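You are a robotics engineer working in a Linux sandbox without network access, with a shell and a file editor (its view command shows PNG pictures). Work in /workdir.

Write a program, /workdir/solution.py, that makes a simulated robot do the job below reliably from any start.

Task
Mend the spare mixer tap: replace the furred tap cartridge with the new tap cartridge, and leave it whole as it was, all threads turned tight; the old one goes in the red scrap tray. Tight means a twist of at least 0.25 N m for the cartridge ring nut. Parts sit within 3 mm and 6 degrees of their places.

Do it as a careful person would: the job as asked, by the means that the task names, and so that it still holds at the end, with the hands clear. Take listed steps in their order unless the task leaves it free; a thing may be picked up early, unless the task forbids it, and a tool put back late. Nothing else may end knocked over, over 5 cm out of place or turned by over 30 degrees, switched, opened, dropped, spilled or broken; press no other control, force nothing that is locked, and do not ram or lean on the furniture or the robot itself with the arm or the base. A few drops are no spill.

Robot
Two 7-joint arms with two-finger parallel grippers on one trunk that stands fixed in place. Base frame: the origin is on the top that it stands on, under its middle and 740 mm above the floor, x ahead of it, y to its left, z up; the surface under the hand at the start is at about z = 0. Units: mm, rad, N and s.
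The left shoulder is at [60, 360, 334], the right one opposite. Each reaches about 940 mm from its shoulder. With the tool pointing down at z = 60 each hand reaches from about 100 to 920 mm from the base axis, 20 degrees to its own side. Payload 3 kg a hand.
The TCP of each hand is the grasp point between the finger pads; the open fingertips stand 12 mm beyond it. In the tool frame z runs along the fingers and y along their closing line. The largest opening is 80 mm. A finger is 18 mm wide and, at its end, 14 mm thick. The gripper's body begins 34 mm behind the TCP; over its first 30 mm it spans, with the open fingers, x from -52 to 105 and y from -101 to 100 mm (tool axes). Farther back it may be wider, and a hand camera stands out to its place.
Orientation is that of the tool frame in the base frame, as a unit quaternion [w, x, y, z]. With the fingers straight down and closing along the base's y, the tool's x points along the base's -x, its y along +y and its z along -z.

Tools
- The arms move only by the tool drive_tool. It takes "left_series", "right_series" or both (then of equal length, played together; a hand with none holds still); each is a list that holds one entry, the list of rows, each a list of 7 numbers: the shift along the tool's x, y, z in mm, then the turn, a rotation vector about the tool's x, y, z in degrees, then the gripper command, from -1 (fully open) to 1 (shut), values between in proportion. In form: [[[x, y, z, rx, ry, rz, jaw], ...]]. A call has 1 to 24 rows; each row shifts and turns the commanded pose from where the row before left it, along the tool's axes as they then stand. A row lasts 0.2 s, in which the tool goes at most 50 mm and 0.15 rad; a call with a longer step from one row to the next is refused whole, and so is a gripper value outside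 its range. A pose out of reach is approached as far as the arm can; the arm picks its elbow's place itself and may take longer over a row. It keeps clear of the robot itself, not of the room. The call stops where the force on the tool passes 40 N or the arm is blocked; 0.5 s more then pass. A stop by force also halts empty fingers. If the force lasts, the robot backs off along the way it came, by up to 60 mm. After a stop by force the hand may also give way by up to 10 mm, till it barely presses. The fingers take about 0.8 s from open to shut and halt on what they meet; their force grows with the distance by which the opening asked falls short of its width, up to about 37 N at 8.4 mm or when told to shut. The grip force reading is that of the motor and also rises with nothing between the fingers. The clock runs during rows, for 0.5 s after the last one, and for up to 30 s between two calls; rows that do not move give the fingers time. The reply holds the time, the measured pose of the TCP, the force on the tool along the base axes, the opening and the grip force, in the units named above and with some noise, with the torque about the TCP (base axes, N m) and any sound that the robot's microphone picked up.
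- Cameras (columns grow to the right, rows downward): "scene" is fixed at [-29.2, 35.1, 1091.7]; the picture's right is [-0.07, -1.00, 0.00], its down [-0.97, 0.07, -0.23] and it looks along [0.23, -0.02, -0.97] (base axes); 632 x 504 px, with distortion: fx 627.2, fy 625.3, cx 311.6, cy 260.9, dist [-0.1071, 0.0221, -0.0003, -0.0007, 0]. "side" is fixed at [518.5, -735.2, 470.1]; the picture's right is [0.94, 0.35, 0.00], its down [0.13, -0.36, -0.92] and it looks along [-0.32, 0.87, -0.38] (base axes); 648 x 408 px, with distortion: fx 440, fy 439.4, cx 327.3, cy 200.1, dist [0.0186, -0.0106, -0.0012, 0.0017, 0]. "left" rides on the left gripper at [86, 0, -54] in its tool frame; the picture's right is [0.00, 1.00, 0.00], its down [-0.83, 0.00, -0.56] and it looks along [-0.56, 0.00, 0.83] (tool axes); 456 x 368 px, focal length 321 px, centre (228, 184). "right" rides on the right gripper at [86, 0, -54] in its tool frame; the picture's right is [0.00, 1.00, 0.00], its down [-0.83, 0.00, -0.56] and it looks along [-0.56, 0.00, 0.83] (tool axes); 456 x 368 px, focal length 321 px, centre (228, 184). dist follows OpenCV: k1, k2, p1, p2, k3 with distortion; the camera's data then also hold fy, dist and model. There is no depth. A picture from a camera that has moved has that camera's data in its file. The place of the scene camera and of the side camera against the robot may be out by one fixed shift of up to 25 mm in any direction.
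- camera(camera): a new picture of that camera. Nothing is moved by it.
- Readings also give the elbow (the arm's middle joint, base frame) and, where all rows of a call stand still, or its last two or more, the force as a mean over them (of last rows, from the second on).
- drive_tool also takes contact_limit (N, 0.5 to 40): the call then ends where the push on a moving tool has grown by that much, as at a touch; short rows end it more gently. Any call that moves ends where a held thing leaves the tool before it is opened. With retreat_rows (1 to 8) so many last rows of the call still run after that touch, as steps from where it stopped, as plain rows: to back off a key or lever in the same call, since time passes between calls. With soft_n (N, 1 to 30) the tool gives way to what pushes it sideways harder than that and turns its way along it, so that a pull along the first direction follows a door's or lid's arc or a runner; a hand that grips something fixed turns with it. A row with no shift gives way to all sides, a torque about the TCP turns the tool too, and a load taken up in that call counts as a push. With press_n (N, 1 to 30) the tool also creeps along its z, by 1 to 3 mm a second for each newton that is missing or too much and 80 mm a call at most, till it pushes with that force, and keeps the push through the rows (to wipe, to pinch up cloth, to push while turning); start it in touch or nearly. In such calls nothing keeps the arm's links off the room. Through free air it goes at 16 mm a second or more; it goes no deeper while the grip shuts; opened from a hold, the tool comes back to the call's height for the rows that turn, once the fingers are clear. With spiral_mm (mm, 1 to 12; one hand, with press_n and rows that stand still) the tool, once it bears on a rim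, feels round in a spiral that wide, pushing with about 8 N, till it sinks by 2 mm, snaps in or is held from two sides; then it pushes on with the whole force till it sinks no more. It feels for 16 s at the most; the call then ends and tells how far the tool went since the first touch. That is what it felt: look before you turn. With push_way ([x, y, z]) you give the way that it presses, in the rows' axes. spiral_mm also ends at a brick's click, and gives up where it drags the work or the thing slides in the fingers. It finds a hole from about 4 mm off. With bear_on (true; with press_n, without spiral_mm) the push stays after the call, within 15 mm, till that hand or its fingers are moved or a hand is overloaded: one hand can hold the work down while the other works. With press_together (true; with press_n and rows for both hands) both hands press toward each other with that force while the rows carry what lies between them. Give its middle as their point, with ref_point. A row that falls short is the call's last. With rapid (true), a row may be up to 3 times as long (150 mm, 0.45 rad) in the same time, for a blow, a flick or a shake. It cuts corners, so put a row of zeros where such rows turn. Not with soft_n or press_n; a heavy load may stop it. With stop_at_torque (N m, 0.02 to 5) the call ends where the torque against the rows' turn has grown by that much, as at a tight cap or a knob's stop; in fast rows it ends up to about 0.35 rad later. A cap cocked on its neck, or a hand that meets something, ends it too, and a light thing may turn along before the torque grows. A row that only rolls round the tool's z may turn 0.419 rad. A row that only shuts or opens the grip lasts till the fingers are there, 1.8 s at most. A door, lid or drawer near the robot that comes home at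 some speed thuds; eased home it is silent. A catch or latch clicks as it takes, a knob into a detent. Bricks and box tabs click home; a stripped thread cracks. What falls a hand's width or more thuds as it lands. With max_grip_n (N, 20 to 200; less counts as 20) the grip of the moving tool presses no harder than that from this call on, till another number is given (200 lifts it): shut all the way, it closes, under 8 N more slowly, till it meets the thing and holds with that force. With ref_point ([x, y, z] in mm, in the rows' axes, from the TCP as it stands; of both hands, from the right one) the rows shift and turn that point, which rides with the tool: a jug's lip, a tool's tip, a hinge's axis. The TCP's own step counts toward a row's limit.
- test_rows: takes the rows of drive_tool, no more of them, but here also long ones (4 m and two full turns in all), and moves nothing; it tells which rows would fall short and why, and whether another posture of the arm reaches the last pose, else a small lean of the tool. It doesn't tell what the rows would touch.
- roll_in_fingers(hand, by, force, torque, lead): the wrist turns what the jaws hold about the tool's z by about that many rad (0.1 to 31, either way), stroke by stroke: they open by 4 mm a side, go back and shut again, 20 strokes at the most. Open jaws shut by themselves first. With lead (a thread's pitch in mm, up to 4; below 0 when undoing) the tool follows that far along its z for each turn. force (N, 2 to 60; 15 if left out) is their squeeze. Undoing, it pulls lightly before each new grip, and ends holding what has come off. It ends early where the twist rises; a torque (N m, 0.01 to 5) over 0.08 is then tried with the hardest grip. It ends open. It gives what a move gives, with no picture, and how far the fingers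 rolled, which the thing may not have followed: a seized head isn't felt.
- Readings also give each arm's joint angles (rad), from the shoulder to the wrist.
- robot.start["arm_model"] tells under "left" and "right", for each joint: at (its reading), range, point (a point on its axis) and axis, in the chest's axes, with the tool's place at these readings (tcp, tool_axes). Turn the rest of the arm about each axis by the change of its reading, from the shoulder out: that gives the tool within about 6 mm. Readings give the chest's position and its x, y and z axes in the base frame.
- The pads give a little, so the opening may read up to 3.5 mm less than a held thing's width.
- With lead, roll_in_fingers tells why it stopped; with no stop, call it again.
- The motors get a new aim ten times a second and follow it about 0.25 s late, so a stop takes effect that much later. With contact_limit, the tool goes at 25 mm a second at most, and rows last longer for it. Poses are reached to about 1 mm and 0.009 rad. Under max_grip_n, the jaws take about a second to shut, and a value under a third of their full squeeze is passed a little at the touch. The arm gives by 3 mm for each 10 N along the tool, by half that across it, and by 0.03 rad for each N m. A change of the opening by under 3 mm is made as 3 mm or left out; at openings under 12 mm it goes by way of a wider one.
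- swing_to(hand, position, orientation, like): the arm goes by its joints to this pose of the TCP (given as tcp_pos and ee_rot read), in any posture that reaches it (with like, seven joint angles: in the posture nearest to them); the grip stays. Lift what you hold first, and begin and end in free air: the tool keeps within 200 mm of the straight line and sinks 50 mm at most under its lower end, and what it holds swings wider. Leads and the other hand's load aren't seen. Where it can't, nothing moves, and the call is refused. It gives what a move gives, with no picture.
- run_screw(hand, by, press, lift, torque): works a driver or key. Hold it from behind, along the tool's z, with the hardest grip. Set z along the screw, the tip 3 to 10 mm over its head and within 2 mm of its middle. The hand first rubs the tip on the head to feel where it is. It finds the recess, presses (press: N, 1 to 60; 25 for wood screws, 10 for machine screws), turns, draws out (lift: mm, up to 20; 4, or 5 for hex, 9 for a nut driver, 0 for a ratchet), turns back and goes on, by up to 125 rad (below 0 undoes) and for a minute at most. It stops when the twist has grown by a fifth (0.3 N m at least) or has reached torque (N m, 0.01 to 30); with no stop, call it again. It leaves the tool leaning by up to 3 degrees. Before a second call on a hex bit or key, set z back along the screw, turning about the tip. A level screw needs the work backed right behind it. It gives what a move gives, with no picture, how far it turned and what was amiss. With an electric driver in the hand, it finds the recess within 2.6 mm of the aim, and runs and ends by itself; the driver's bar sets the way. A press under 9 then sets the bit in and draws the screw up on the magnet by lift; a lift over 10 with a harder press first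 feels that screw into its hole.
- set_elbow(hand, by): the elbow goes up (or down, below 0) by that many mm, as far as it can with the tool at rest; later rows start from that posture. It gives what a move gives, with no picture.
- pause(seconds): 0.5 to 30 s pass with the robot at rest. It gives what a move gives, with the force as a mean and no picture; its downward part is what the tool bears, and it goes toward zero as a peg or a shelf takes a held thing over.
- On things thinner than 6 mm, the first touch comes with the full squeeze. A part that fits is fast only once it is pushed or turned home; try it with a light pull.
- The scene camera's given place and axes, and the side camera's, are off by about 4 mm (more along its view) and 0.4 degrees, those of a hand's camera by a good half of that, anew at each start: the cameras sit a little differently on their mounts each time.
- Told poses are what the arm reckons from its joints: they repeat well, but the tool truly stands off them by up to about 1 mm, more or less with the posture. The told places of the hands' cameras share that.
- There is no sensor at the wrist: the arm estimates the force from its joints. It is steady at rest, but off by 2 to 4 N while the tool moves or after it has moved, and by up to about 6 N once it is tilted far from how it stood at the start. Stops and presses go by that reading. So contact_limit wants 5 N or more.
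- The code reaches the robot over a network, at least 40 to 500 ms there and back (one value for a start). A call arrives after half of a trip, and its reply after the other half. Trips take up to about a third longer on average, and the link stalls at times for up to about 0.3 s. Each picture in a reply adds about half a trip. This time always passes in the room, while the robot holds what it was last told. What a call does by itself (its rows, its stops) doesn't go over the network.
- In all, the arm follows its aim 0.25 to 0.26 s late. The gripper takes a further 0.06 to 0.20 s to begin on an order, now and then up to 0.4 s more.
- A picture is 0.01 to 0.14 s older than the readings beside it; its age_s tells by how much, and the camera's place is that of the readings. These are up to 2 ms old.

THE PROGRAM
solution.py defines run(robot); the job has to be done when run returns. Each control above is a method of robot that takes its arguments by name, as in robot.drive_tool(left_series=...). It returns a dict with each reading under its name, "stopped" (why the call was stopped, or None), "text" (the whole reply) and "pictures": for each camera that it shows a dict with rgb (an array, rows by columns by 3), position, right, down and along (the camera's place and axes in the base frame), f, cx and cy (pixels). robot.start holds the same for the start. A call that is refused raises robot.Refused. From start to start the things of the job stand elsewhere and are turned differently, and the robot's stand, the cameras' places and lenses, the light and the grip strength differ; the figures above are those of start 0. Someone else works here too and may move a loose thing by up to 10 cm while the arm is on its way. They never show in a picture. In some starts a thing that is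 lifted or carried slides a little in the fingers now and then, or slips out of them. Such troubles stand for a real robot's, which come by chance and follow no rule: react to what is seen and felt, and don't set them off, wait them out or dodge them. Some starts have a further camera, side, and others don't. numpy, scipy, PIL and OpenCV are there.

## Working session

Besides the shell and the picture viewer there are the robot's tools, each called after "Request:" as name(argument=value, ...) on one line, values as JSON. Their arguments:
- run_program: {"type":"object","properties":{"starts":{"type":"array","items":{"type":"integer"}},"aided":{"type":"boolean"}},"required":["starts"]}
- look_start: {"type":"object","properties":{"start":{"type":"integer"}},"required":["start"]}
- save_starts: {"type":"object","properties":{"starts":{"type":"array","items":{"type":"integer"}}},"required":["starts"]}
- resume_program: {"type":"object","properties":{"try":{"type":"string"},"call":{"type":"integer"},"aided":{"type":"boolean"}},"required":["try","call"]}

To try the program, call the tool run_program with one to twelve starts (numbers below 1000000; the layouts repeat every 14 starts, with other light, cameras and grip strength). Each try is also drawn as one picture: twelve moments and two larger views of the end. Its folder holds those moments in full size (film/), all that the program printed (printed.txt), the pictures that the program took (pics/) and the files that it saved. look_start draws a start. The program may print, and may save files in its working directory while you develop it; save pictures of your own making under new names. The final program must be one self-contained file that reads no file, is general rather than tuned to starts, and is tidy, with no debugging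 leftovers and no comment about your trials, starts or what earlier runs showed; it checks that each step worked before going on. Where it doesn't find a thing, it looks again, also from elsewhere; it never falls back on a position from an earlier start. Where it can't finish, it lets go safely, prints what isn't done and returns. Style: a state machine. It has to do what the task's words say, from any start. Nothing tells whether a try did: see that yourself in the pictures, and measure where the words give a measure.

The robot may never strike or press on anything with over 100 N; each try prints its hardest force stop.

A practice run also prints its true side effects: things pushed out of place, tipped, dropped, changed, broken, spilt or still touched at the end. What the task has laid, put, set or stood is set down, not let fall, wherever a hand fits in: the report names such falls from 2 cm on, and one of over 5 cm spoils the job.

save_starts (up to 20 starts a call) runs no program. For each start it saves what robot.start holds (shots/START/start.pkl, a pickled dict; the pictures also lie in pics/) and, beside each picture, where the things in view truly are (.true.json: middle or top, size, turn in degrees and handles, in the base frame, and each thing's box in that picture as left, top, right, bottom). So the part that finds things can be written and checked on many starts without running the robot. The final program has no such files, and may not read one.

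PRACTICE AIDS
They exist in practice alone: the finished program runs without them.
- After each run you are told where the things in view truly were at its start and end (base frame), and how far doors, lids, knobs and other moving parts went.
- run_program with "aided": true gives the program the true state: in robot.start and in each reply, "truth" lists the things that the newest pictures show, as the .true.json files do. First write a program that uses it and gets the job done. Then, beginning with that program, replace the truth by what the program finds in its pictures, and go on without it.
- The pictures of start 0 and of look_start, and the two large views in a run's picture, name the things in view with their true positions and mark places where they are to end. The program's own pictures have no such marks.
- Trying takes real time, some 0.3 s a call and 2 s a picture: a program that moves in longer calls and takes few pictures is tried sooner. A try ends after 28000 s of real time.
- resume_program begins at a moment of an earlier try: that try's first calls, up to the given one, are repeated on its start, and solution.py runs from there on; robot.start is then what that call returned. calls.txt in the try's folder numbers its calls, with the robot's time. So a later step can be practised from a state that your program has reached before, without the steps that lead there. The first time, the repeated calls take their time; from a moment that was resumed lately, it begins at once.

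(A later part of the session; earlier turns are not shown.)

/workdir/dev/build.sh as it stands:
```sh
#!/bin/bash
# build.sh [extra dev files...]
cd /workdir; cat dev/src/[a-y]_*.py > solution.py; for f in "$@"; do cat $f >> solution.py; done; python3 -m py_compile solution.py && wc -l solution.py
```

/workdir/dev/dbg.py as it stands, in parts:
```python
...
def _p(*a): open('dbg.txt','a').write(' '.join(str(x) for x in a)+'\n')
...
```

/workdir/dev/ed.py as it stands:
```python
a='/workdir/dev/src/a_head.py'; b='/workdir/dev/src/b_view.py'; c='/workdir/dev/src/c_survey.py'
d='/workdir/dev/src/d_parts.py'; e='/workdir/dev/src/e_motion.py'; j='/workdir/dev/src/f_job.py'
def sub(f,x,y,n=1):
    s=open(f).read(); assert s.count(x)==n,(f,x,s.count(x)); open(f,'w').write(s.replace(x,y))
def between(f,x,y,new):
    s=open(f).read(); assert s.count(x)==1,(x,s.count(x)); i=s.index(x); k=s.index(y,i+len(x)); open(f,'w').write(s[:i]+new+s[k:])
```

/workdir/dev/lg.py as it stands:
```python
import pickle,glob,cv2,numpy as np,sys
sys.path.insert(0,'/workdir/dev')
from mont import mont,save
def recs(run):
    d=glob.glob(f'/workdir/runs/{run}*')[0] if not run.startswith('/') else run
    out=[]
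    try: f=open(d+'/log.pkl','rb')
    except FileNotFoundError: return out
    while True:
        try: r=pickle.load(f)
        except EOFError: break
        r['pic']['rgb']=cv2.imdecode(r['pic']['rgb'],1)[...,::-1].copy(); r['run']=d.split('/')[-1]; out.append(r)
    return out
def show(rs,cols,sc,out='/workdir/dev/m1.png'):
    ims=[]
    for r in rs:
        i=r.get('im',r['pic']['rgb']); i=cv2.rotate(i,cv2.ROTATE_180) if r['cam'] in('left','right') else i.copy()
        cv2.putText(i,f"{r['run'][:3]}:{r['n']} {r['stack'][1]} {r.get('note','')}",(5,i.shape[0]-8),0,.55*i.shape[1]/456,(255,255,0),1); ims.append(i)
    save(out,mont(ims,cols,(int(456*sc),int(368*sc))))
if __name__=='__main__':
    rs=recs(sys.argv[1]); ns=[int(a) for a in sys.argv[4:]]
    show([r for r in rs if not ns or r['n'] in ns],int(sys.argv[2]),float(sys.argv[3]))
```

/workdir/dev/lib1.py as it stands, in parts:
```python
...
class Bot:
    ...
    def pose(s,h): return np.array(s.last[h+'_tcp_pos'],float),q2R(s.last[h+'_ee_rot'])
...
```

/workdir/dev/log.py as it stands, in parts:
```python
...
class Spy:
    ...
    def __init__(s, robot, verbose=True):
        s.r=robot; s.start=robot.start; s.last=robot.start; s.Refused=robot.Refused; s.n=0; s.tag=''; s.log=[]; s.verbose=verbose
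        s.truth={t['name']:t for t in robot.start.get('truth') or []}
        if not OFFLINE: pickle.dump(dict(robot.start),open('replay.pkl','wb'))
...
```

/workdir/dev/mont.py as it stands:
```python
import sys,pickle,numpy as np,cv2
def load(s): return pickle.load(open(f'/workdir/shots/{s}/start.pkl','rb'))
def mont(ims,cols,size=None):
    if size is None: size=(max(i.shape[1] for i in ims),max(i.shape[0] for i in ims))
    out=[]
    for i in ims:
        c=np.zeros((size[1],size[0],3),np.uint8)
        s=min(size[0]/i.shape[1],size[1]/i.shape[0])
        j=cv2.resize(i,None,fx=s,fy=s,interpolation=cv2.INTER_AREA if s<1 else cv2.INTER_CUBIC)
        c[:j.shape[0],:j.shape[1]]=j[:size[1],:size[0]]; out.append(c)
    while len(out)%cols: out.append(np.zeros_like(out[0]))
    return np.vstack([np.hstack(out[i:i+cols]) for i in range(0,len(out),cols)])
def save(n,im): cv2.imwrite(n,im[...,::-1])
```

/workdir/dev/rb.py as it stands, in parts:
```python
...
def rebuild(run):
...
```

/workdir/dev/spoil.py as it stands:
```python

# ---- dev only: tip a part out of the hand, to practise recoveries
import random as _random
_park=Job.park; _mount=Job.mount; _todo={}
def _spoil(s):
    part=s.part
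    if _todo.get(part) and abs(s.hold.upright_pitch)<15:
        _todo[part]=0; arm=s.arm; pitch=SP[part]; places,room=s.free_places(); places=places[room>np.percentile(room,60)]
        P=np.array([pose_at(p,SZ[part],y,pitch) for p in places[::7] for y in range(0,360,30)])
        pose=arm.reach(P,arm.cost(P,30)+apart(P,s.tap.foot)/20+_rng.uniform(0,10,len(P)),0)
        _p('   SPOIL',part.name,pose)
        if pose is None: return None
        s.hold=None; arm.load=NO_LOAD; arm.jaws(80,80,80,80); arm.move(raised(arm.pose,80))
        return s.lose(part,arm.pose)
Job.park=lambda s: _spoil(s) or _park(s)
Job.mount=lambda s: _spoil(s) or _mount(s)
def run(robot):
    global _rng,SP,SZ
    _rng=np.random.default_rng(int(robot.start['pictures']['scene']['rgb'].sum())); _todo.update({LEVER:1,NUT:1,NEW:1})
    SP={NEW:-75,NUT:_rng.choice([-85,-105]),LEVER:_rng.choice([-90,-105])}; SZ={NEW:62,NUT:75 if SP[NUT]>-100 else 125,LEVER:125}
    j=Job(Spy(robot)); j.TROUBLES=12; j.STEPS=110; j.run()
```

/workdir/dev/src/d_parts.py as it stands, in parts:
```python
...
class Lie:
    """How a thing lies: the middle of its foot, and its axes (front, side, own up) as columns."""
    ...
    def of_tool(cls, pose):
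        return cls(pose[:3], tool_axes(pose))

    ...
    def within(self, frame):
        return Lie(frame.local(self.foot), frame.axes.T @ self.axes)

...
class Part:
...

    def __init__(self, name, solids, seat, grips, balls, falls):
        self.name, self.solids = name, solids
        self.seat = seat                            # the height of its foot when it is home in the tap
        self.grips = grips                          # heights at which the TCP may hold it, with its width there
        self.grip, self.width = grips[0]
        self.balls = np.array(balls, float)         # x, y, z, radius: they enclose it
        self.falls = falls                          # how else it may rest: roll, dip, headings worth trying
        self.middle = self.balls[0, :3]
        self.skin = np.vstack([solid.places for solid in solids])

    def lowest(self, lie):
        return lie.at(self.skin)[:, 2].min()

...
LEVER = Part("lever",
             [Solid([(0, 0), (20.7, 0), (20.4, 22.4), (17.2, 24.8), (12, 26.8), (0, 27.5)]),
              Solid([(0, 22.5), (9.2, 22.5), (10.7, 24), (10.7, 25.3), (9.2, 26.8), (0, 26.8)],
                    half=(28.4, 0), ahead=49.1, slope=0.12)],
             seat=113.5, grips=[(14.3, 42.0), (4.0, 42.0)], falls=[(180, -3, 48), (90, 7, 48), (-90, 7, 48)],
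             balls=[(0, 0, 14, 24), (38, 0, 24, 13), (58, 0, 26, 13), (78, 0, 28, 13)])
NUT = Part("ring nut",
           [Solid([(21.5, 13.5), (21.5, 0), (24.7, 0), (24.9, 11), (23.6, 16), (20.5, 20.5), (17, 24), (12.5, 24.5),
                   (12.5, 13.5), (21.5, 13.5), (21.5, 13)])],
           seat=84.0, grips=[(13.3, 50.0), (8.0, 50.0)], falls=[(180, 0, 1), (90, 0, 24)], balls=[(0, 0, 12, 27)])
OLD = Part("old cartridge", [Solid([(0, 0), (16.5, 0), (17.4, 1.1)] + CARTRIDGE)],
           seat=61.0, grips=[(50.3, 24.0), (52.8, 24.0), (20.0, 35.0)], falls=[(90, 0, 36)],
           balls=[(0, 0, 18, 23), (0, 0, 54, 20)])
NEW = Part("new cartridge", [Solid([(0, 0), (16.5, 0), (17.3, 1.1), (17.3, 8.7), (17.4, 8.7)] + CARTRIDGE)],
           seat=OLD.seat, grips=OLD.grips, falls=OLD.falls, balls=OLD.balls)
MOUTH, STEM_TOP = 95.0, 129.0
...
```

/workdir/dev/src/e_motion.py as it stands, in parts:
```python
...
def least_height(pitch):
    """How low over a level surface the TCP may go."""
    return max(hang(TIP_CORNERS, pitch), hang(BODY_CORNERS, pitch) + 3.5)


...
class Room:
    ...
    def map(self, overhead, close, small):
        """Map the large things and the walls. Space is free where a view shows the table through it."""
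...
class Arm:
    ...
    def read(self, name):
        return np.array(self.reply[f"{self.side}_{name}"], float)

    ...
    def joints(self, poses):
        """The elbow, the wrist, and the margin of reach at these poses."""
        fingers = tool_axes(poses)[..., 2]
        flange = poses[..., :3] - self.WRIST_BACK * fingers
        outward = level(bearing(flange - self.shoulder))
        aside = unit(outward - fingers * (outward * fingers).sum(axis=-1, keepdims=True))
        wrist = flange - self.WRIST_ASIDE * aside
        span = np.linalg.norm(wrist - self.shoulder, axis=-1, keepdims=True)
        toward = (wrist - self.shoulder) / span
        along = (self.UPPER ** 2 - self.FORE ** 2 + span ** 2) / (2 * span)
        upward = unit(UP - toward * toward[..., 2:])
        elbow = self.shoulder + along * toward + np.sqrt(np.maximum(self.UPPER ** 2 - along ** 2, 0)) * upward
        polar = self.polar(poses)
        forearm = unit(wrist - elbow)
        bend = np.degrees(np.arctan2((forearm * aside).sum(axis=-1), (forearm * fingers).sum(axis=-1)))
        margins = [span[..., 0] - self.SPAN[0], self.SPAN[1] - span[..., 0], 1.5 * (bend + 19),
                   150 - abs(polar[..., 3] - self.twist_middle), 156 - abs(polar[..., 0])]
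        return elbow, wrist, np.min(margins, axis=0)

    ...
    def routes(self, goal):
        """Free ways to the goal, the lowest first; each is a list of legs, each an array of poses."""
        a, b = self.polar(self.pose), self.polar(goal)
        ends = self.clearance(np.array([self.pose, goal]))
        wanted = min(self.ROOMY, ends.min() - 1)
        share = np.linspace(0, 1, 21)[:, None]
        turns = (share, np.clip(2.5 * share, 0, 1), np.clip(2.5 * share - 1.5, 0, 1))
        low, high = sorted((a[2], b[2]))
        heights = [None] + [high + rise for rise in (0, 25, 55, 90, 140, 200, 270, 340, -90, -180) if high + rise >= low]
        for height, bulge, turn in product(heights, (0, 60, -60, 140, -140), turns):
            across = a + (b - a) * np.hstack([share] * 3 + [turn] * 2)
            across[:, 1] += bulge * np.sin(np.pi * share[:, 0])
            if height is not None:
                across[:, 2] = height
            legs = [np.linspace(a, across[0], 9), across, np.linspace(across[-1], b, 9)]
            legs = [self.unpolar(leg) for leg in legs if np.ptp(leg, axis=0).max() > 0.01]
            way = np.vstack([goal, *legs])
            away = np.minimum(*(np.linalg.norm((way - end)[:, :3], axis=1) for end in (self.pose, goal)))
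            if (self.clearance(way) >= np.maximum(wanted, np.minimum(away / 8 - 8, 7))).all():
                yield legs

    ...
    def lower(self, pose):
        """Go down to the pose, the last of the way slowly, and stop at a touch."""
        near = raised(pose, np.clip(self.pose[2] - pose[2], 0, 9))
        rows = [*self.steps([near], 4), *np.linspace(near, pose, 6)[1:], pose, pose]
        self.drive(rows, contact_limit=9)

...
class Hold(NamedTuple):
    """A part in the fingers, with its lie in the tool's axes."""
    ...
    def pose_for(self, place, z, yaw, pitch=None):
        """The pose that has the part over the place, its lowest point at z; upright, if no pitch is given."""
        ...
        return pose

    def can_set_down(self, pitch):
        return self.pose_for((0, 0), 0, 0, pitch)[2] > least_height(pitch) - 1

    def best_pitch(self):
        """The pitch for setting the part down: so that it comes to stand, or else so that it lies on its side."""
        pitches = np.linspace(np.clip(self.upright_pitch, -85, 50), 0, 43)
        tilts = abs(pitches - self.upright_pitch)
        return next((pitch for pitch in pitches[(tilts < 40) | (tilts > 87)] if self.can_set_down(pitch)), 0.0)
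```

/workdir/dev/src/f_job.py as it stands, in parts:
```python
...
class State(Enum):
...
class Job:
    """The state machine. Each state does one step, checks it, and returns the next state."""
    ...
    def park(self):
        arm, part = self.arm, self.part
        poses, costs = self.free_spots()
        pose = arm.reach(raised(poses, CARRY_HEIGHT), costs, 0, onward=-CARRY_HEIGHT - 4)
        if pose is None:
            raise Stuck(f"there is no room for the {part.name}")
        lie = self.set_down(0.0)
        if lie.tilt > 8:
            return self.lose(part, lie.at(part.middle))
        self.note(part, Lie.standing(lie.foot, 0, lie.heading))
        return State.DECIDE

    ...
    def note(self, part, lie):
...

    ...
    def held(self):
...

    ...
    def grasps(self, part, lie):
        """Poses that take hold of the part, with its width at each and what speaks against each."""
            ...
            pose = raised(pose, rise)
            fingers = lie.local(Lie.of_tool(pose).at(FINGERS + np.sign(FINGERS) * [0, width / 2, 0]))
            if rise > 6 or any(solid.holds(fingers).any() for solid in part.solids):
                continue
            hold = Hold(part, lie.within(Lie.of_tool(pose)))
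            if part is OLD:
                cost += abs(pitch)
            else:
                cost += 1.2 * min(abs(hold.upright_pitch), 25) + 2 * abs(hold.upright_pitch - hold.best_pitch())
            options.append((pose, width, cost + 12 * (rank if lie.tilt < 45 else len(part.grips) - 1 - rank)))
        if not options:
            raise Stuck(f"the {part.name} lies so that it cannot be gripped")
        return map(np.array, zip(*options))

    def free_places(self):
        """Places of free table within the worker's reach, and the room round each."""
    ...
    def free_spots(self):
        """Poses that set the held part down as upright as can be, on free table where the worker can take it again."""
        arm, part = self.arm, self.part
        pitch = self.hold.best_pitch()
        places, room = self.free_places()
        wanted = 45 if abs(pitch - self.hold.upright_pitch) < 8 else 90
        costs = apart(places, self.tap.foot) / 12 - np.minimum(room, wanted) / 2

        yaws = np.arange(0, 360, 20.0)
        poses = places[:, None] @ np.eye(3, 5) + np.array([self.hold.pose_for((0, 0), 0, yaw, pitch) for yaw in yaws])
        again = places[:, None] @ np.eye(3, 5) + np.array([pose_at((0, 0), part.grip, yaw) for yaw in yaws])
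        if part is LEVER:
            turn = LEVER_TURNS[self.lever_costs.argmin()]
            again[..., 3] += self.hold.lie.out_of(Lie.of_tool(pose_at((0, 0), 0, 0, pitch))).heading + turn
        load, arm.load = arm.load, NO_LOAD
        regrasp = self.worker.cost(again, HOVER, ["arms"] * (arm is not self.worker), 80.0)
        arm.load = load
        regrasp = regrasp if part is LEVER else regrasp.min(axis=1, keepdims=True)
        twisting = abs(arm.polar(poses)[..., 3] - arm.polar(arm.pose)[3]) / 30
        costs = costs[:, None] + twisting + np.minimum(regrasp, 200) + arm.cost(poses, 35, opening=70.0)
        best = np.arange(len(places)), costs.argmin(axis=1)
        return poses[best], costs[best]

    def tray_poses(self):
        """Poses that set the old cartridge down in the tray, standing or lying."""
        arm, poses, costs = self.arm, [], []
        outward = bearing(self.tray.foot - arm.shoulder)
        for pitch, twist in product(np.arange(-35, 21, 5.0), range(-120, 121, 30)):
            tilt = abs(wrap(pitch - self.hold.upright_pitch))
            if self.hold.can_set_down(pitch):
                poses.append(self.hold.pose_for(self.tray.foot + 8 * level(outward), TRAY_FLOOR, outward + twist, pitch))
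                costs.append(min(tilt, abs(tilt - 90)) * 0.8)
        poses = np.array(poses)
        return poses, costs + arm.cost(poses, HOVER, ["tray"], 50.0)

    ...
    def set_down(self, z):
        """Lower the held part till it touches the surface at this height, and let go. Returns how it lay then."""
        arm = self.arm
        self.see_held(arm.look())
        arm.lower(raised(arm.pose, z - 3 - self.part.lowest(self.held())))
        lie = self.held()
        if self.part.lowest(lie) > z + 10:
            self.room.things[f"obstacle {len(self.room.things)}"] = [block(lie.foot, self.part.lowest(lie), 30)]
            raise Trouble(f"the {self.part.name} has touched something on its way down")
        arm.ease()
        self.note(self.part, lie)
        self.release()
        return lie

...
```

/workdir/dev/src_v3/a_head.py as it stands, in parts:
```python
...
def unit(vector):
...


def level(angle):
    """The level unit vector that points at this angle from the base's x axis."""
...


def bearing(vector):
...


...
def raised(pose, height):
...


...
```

```bash
cd /workdir/dev; awk '/^273 /{p=1} /^ +2[89][0-9] /{p=1} p' ../runs/044_start43/dbg.txt | grep -v 'test short' | sed -E 's/new ta[^|]*\| //; s/\| mixer.*//' | cut -c1-130 | sed -n '1,32p'; echo ...; tail -14 ../runs/044_start43/dbg.txt | sed -E 's/new ta[^|]*\| //; s/\| mixer.*//' | cut -c1-150
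```

```text
  280 drive l t463 [544.6 460.1  40.8] -87.9 30.1 F[1.5 1.6 0.2] Mz-0.16 o79.8 g0 q3 0.2  
  281 pic left ['see_again', 'g'] cartri [545, 448, 13] 147 180 
    281 see_again True ring nut [544.5 446.9  24.5] h-177 t180 share 0.38
  282 drive l t466 [544.4 446.7  16.1] -87.0 30.0 F[1.  1.5 0.8] Mz-0.08 o79.8 g0 q3 0.3  
  283 drive l t468 [544.4 446.8  16. ] -87.1 29.9 F[0.7 1.6 1.5] Mz-0.08 o49.2 g39 q3 0.3  
  284 drive l t470 [543.2 469.6  56.4] -87.0 30.0 F[ 0.8  0.3 -2.2] Mz-0.19 o49.2 g39 q3 0.2  
  285 pic left ['lift', 'fetch'] cartri [544, 470, 53] 147 180 
    285 see_held  [-4.2 -0.  -6.9] up -150.1 share -0.09
285 t470 MOUNT ring nut left
285 t470 PARK ring nut left
  287 drive l t486 [476.7 621.8  65.1] -59.8 -58.7 F[-1.2 -5.5 -1.2] Mz-0.25 o49.2 g39 q3 -0.9  
  288 set_e l t487 [476.9 622.5  64.4] -59.8 -58.7 F[-1.  -5.3 -0.7] Mz-0.1 o49.2 g39 q3 -0.6  
  289 drive l t488 [477.7 621.9  65.2] -59.7 -58.6 F[-1.3 -5.9 -2.1] Mz-0.24 o49.2 g39 q3 -0.6  
  290 pic left ['set_down', 'park'] cartri [476, 625, 66] -151 91 
    290 see_held  [-4.2 -0.1 -7.9] up -150.1 share 0.13
  291 drive l t493 [478.4 621.8  23.8] -59.8 -58.4 F[-2.8 -5.2  7.1] Mz0.0 o49.2 g39 q3 -0.6 stopped in row 16 (left hand): the fo
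  292 drive l t494 [478.5 621.8  24.8] -59.7 -58.6 F[-1.5 -4.6 -1. ] Mz-0.15 o49.2 g39 q3 -0.6  
  293 drive l t496 [478.5 621.8  24.8] -59.7 -58.6 F[-1.5 -4.6 -0.6] Mz-0.15 o75.3 g0 q3 -0.6  
  294 drive l t497 [492.7 596.5  43.3] -59.9 -58.5 F[-2.2 -4.4 -1.8] Mz-0.24 o75.3 g0 q3 -0.6  
  295 drive l t499 [493.2 596.  105. ] -59.8 -58.4 F[-1.  -2.4 -1.9] Mz-0.12 o75.3 g0 q3 -0.6  
295 t499 SEARCH ring nut left
  296 drive l t500 [493.3 596.  104.9] -59.8 -58.6 F[-1.  -2.4 -1.9] Mz-0.11 o80.1 g0 q3 -0.6  
  298 drive l t504 [409.  585.3 168.4] 30.2 -0.0 F[ 1.  -0.7  0.1] Mz-0.1 o80.1 g0 q3 -0.7  
  299 pic left ['look_at', 'search'] 
    299 guesses  [([451.0, 659.0, 24.0], 180), ([641.0, 558.0, 25.0], 90), ([497.0, 797.0, 25.0], 90)] share 0.26
  300 drive l t507 [409.2 585.1 168.6] 30.0 -0.1 F[ 1.2 -1.2  0.4] Mz-0.08 o80.1 g0 q3 -0.7  
  302 drive l t511 [452.  659.5 105.6] -75.3 -15.1 F[-0.4 -2.6  0.7] Mz-0.01 o80.1 g0 q3 -0.6  
  303 pic left ['look_at', 'confirm'] 
    303 confirm  ring nut [452.3 659.7  24.5] h-180 t180 share 0.34
303 t511 FETCH ring nut left
  304 drive l t514 [451.9 659.4 105.7] -75.1 -15.1 F[-0.4 -2.7  0.6] Mz-0.02 o80.1 g0 q3 -0.6  
  306 drive l t519 [464.3 614.9  97.6] 105.1 30.1 F[-1.4 -3.5 -0.5] Mz-0.15 o80.1 g0 q3 -1.2  
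...
  374 pic left ['lift', 'recover'] cartri [477, 589, 65] -169 92 
    374 see_held  [-4.2  0.3 -8.7] up -150.2 share 0.10
374 t660 MOUNT ring nut left
374 t660 PARK ring nut left
374 t660 GIVE_UP ring nut left
374 t660 PARK ring nut left
  375 drive l t682 [479.3 583.6  59.8] -80.0 -58.3 F[-1.7 -4.6 -0.6] Mz0.03 o49.2 g39 q3 -1.1 stopped in row 4 (left hand): the arm was blocked; the c
  376 drive l t684 [479.5 583.5  59.6] -80.0 -58.3 F[-0.9 -4.7 -0.6] Mz0.18 o75.3 g0 q3 -1.1  ['the left forearm leant on something, up to 11 N', 'sto
  377 drive l t685 [484.4 554.   78.9] -80.0 -58.3 F[-0.1 -4.1 -1.5] Mz-0.05 o75.3 g0 q3 -1.1  ['stops so far: 2']
  378 drive l t686 [484.1 554.5 107.8] -80.0 -58.3 F[-1.8 -4.9 -2.4] Mz-0.28 o75.3 g0 q3 -1.2  ['stops so far: 2']
  380 drive l t690 [421.8 568.7 429.8] 30.0 0.2 F[ 0.6 -0.6 -0.7] Mz-0.15 o75.3 g0 q3 -2.2  ['stops so far: 2']
  381 set_e l t693 [421.5 569.5 429.2] 30.0 0.3 F[-0.8 -1.  -0.3] Mz0.0 o75.3 g0 q3 -2.8  ['stops so far: 2']
  382 drive l t694 [424.  569.4 430.3] 29.9 0.2 F[ 0.2 -1.5  0.4] Mz-0.05 o75.3 g0 q3 -2.8  ['stops so far: 2']
  383 swing l t700 [423.6 570.2 430.2] 30.0 0.1 F[ 1.2 -1.2 -0.3] Mz-0.16 o75.3 g0 q3 -0.0  ['stops so far: 2']
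```

```bash
cd /workdir/dev; awk '/^ +300 /{p=1} p' ../runs/044_start48/dbg.txt | sed -E 's/new ta[^|]*\| //; s/\| mixer.*//' | cut -c1-150 | sed -n '1,22p'; echo ...; awk '/^ +436 /{p=1} p' ../runs/044_start48/dbg.txt | grep 'test short' | sed -E 's/.*\(row [0-9]+: //; s/;.*//' | sort | uniq -c; python3 lg.py 044_start43 3 0.9 285 290
```

```text
  300 pic right ['lift', 'fetch'] cartri [405, -301, 52] 15 180 
    300 see_held  [-3.8 -1.2 -6.7] up -149.9 share -0.09
300 t491 MOUNT ring nut right
300 t491 PARK ring nut right
  302 drive r t499 [ 404.8 -301.4   89. ] 85.7 30.1 F[ 0.5 -0.2 -1.1] Mz0.28 o49.9 g42 q3 0.3  
  303 drive r t502 [262.2 -53.1  89.5] 60.5 -58.8 F[0.5 0.9 0.5] Mz-0.13 o49.9 g42 q3 0.8  
  304 drive r t504 [261.8 -53.4  64.2] 59.9 -58.7 F[-1.4  0.5  1.3] Mz-0.01 o49.9 g42 q3 0.8  
  305 set_e r t505 [261.7 -53.3  64.1] 59.9 -58.7 F[1.5 1.6 1.4] Mz-0.08 o49.9 g42 q3 0.2  
  306 pic right ['set_down', 'park'] cartri [260, -56, 63] -30 91 
    306 see_held  [-3.8 -1.2 -6.7] up -149.9 share 0.22
  307 drive r t509 [262.7 -52.8  25.6] 59.9 -58.8 F[-0.1  1.5  3.8] Mz0.13 o49.9 g43 q3 0.2 stopped in row 15 (right hand): the force on the tool chan
  308 drive r t511 [262.8 -52.8  25.5] 59.9 -58.8 F[-0.   1.4  3.4] Mz0.12 o76.0 g0 q3 0.2  
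  309 drive r t512 [277.4 -26.8  44. ] 59.9 -58.7 F[-0.5  0.6  0.2] Mz0.03 o76.0 g0 q3 0.2  
  310 drive r t514 [278.1 -27.  106.7] 59.8 -58.6 F[-1.   1.1 -0.8] Mz0.01 o76.0 g0 q3 0.3  
  311 drive r t515 [276.9 -26.9 104.7] 59.9 -58.8 F[0.3 1.6 0.1] Mz-0.06 o76.0 g0 q3 0.3  
311 t515 SEARCH ring nut right
  312 drive r t516 [276.9 -26.8 104.6] 59.8 -59.1 F[0.7 1.5 0.1] Mz-0.18 o80.0 g0 q3 0.3  
  314 drive r t526 [277.6 -76.7 104.1] 59.8 -59.1 F[1.5 3.4 0.4] Mz-0.12 o80.0 g0 q3 0.2  
    314 make_room True  
  316 drive r t528 [243.6 -87.8 182.3] 60.0 -15.0 F[ 0.4  2.2 -1.8] Mz-0.07 o80.0 g0 q3 0.3  
  317 pic right ['look_at', 'search'] 
    317 guesses  [([242.0, -86.0, 24.0], 180), ([198.0, 82.0, 25.0], 90), ([421.0, -46.0, 25.0], 90)] share 0.01
...
    242 joint 5, 6 at its end (1 is at the shoulder)
      8 joint 6 at its end (1 is at the shoulder)
```

```bash
cd /workdir/dev; cat > /tmp/e7.py <<'E'
from ed import *
sub(e,'''        outward = level(bearing(flange - self.shoulder))
        aside = unit(outward - fingers * (outward * fingers).sum(axis=-1, keepdims=True))
''','''        across = level(bearing(flange - self.shoulder) + 90)
        aside = unit(np.cross(fingers, across))
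''')
sub(e,'''        margins = [span[..., 0] - self.SPAN[0], self.SPAN[1] - span[..., 0], 1.5 * (bend + 19),
''','''        skew = np.degrees(np.arcsin(abs((fingers * across).sum(axis=-1))))
        margins = [span[..., 0] - self.SPAN[0], self.SPAN[1] - span[..., 0],
                   1.5 * (bend + 19), 3 * (30 + np.clip(bend, 0, 45) / 3 - skew),
''')
sub(e,'''        turns = (share, np.clip(2.5 * share, 0, 1), np.clip(2.5 * share - 1.5, 0, 1))
''','''        early, late = np.clip(2.5 * share, 0, 1), np.clip(2.5 * share - 1.5, 0, 1)
        turns = [(share, share), (early, early), (late, late)] + [(early, late), (late, early)] * int(abs(a - b)[4] > 20)
''')
sub(e,'np.hstack([share] * 3 + [turn] * 2)','np.hstack([share, share, share, *turn])')
between(e,'''    def can_set_down(self, pitch):''','''        return next((pitch for pitch in pitches''','''    def fall(self, pitch):
        """How far over a surface the part still is when the hand, at this pitch, can go no lower."""
        return max(least_height(pitch) - 1 - self.pose_for((0, 0), 0, 0, pitch)[2], 0)

    def best_pitch(self):
        """The pitch for putting the part down, and what speaks against it: it should come to stand, or rest on its side."""
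        def cost(pitch):
            tilt = abs(pitch - self.upright_pitch)
            steady = tilt < self.part.tipping or abs(tilt - 90) < 3 and self.part is not NUT
            return (tilt + 1.5 * self.fall(pitch) if steady and self.fall(pitch) < 36 else 200 + tilt / 10), pitch

        pitches = np.linspace(np.clip(self.upright_pitch, -91, 50), 0, 47)
''')
sub(e,'''        tilts = abs(pitches - self.upright_pitch)
''','',0) if False else None
s=open(e).read(); i=s.index('        pitches = np.linspace(np.clip(self.upright_pitch, -91'); s=s[:i]+'''        pitches = np.linspace(np.clip(self.upright_pitch, -91, 50), 0, 47 if abs(self.upright_pitch) > 20 else 3)
        return min(map(cost, pitches))[::-1]
'''; open(e,'w').write(s)
sub(j,'pitch = self.hold.best_pitch()','pitch, _ = self.hold.best_pitch()')
sub(j,'2 * abs(hold.upright_pitch - hold.best_pitch())','2 * hold.best_pitch()[1]')
sub(j,'if self.hold.can_set_down(pitch):','if not self.hold.fall(pitch):')
sub(j,'''np.array([self.hold.pose_for((0, 0), 0, yaw, pitch) for yaw in yaws])''','''np.array([self.hold.pose_for((0, 0), fall, yaw, pitch) for yaw in yaws])''')
sub(j,'''        places, room = self.free_places()
        wanted''','''        fall = self.hold.fall(pitch)
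        places, room = self.free_places()
        wanted''')
sub(j,'''        arm.lower(raised(arm.pose, z - 3 - self.part.lowest(self.held())))
        lie = self.held()
        if self.part.lowest(lie) > z + 10:''','''        fall = self.hold.fall(arm.pose[4])
        arm.lower(raised(arm.pose, z + (fall or -3) - self.part.lowest(self.held())))
        lie = self.held()
        if self.part.lowest(lie) > z + fall + 10:''')
sub(j,'''        if lie.tilt > 8:
            return self.lose''','''        if lie.tilt > 8 or part.lowest(lie) > 4:
            return self.lose''')
sub(d,'def __init__(self, name, solids, seat, grips, balls, falls):','def __init__(self, name, solids, seat, grips, balls, tipping, falls):')
sub(d,'''        self.falls = falls  ''','''        self.tipping = tipping                      # the tilt up to which it falls back on its foot
        self.falls = falls  ''')
sub(d,'(4.0, 42.0)], falls=','(4.0, 42.0)], tipping=42, falls=')
sub(d,'(8.0, 50.0)], falls=','(8.0, 50.0)], tipping=57, falls=')
sub(d,'(20.0, 35.0)], falls=','(20.0, 35.0)], tipping=28, falls=')
sub(d,'grips=OLD.grips, falls','grips=OLD.grips, tipping=OLD.tipping, falls')
E
PYTHONPATH=. python3 /tmp/e7.py; cat > spoil2.py <<'E'

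# ---- dev only: after spoiling, stand the part up again and spoil it anew, a few times
_decide=Job.decide; _n=[0]
def _d(s):
    if not s.lost and not s.hold and _todo.get(PART)==0 and PART in s.lies:
        if s.lies[PART].tilt<8:
            _n[0]+=1; _p('   SPOIL ended')
            if _n[0]>=ROUNDS: return State.DONE
            _todo[PART]=1
        s.part=PART; return State.FETCH
    return _decide(s)
Job.decide=_d
_run=run
def run(robot):
    global _todo
    class D(dict):
        def update(s,o): s[PART]=1
    _todo=D(); _run(robot)
E
echo "PART=NUT; ROUNDS=3" > p.py; ./build.sh dev/log.py dev/dbg.py dev/spoil.py dev/spoil2.py dev/p.py; cat > t31.py <<'E'
from rb import *
J=rebuild('039_start42'); J.lever_costs=np.zeros(10)
import time
for part in (NUT,LEVER,NEW):
  for roll,dip,_ in [(0,0,0)]+part.falls[:2]:
    lie=Lie((0,0,0),Rotation.from_euler('xyz',[roll,dip,30],degrees=True).as_matrix()); lie=Lie((400,-100,-part.lowest(lie)),lie.axes); J.note(part,lie)
    t=time.time(); P,W,C=J.grasps(part,lie); t=time.time()-t; seen=set()
    for i in np.argsort(C):
        k=(round(P[i][2]),P[i][4])
        if k in seen or len(seen)>2: continue
        seen.add(k); h=Hold(part,lie.within(Lie.of_tool(P[i]))); p,c=h.best_pitch()
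        print(part.name,roll,'z %.0f p0 %.0f cost %.0f -> p1 %.0f tilt %.0f fall %.0f'%(P[i][2],P[i][4],C[i],p,abs(p-h.upright_pitch),h.fall(p)),'%.1fs'%t)
E
python3 t31.py
```

```text
1926 solution.py
ring nut 0 z 13 p0 0 cost 0 -> p1 0 tilt 0 fall 0 0.9s
ring nut 0 z 15 p0 -12 cost 14 -> p1 -12 tilt 0 fall 0 0.9s
ring nut 0 z 15 p0 12 cost 14 -> p1 12 tilt 0 fall 0 0.9s
ring nut 180 z 21 p0 36 cost 233 -> p1 -87 tilt 57 fall 30 0.1s
ring nut 180 z 16 p0 30 cost 442 -> p1 -91 tilt 59 fall 31 0.1s
ring nut 180 z 16 p0 22 cost 443 -> p1 -91 tilt 67 fall 31 0.1s
ring nut 90 z 25 p0 36 cost 49 -> p1 -50 tilt 4 fall 0 0.1s
ring nut 90 z 25 p0 -50 cost 54 -> p1 33 tilt 7 fall 3 0.1s
ring nut 90 z 25 p0 30 cost 55 -> p1 -50 tilt 10 fall 1 0.1s
lever 0 z 14 p0 0 cost 0 -> p1 0 tilt 0 fall 0 0.4s
lever 0 z 15 p0 -12 cost 14 -> p1 -12 tilt 0 fall 0 0.4s
lever 0 z 15 p0 12 cost 14 -> p1 12 tilt 0 fall 0 0.4s
lever 180 z 23 p0 22 cost 209 -> p1 -71 tilt 88 fall 1 0.0s
lever 180 z 23 p0 -50 cost 214 -> p1 37 tilt 92 fall 0 0.0s
lever 180 z 23 p0 12 cost 230 -> p1 -77 tilt 92 fall 5 0.0s
lever 90 z 21 p0 30 cost 69 -> p1 -50 tilt 10 fall 6 0.0s
lever 90 z 21 p0 22 cost 77 -> p1 -50 tilt 18 fall 4 0.0s
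lever 90 z 21 p0 12 cost 89 -> p1 -49 tilt 29 fall 0 0.0s
new cartridge 0 z 50 p0 0 cost 0 -> p1 0 tilt 0 fall 0 2.3s
new cartridge 0 z 53 p0 0 cost 12 -> p1 0 tilt 0 fall 0 2.3s
new cartridge 0 z 50 p0 12 cost 14 -> p1 12 tilt 0 fall 0 2.3s
new cartridge 90 z 21 p0 36 cost 30 -> p1 -54 tilt 0 fall 0 0.1s
new cartridge 90 z 17 p0 -50 cost 37 -> p1 37 tilt 3 fall 0 0.1s
new cartridge 90 z 17 p0 30 cost 38 -> p1 -56 tilt 4 fall 0 0.1s
```

```bash
cd /workdir; ls; ls dev dev/src; wc -l dev/src/*; cat dev/p.py dev/spoil2.py dev/build.sh
```

```text
__pycache__
dev
pics
runs
shots
solution.py
start0
dev:
build.sh
c.sh
dbg.py
dims.pkl
dims2.pkl
drop.py
ed.py
k1.py
kin.py
lever.pkl
lg.py
lib0.py
lib1.py
log.py
m1.png
m2.png
m3.png
mk_mounts.py
mont.py
mounts.pkl
mounts3.pkl
p.py
pr.sh
pv.py
rb.py
replay.py
s.sh
sh.py
spoil.py
spoil2.py
src
src_v1
src_v2
src_v3
stub.py
t0.py
t1.py
t10.py
t11.py
t12.py
t13.py
t14.py
t15.py
t16.py
t17.py
t18.py
t19.py
t2.py
t20.py
t21.py
t22.py
t23.py
t24.py
t25.py
t26.py
t27.py
t28.py
t29.py
t3.py
t30.py
t31.py
t4.py
t5.py
t6.py
t7.py
t8.py
t9.py
x1.py
x2.py
x3.py
x4.py

dev/src:
a_head.py
b_view.py
c_survey.py
d_parts.py
e_motion.py
f_job.py
   91 dev/src/a_head.py
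   99 dev/src/b_view.py
   88 dev/src/c_survey.py
  261 dev/src/d_parts.py
  445 dev/src/e_motion.py
  818 dev/src/f_job.py
 1802 total
PART=NUT; ROUNDS=3

# ---- dev only: after spoiling, stand the part up again and spoil it anew, a few times
_decide=Job.decide; _n=[0]
def _d(s):
    if not s.lost and not s.hold and _todo.get(PART)==0 and PART in s.lies:
        if s.lies[PART].tilt<8:
            _n[0]+=1; _p('   SPOIL ended')
            if _n[0]>=ROUNDS: return State.DONE
            _todo[PART]=1
        s.part=PART; return State.FETCH
    return _decide(s)
Job.decide=_d
_run=run
def run(robot):
    global _todo
    class D(dict):
        def update(s,o): s[PART]=1
    _todo=D(); _run(robot)
#!/bin/bash
# build.sh [extra dev files...]
cd /workdir; cat dev/src/[a-y]_*.py > solution.py; for f in "$@"; do cat $f >> solution.py; done; python3 -m py_compile solution.py && wc -l solution.py
```

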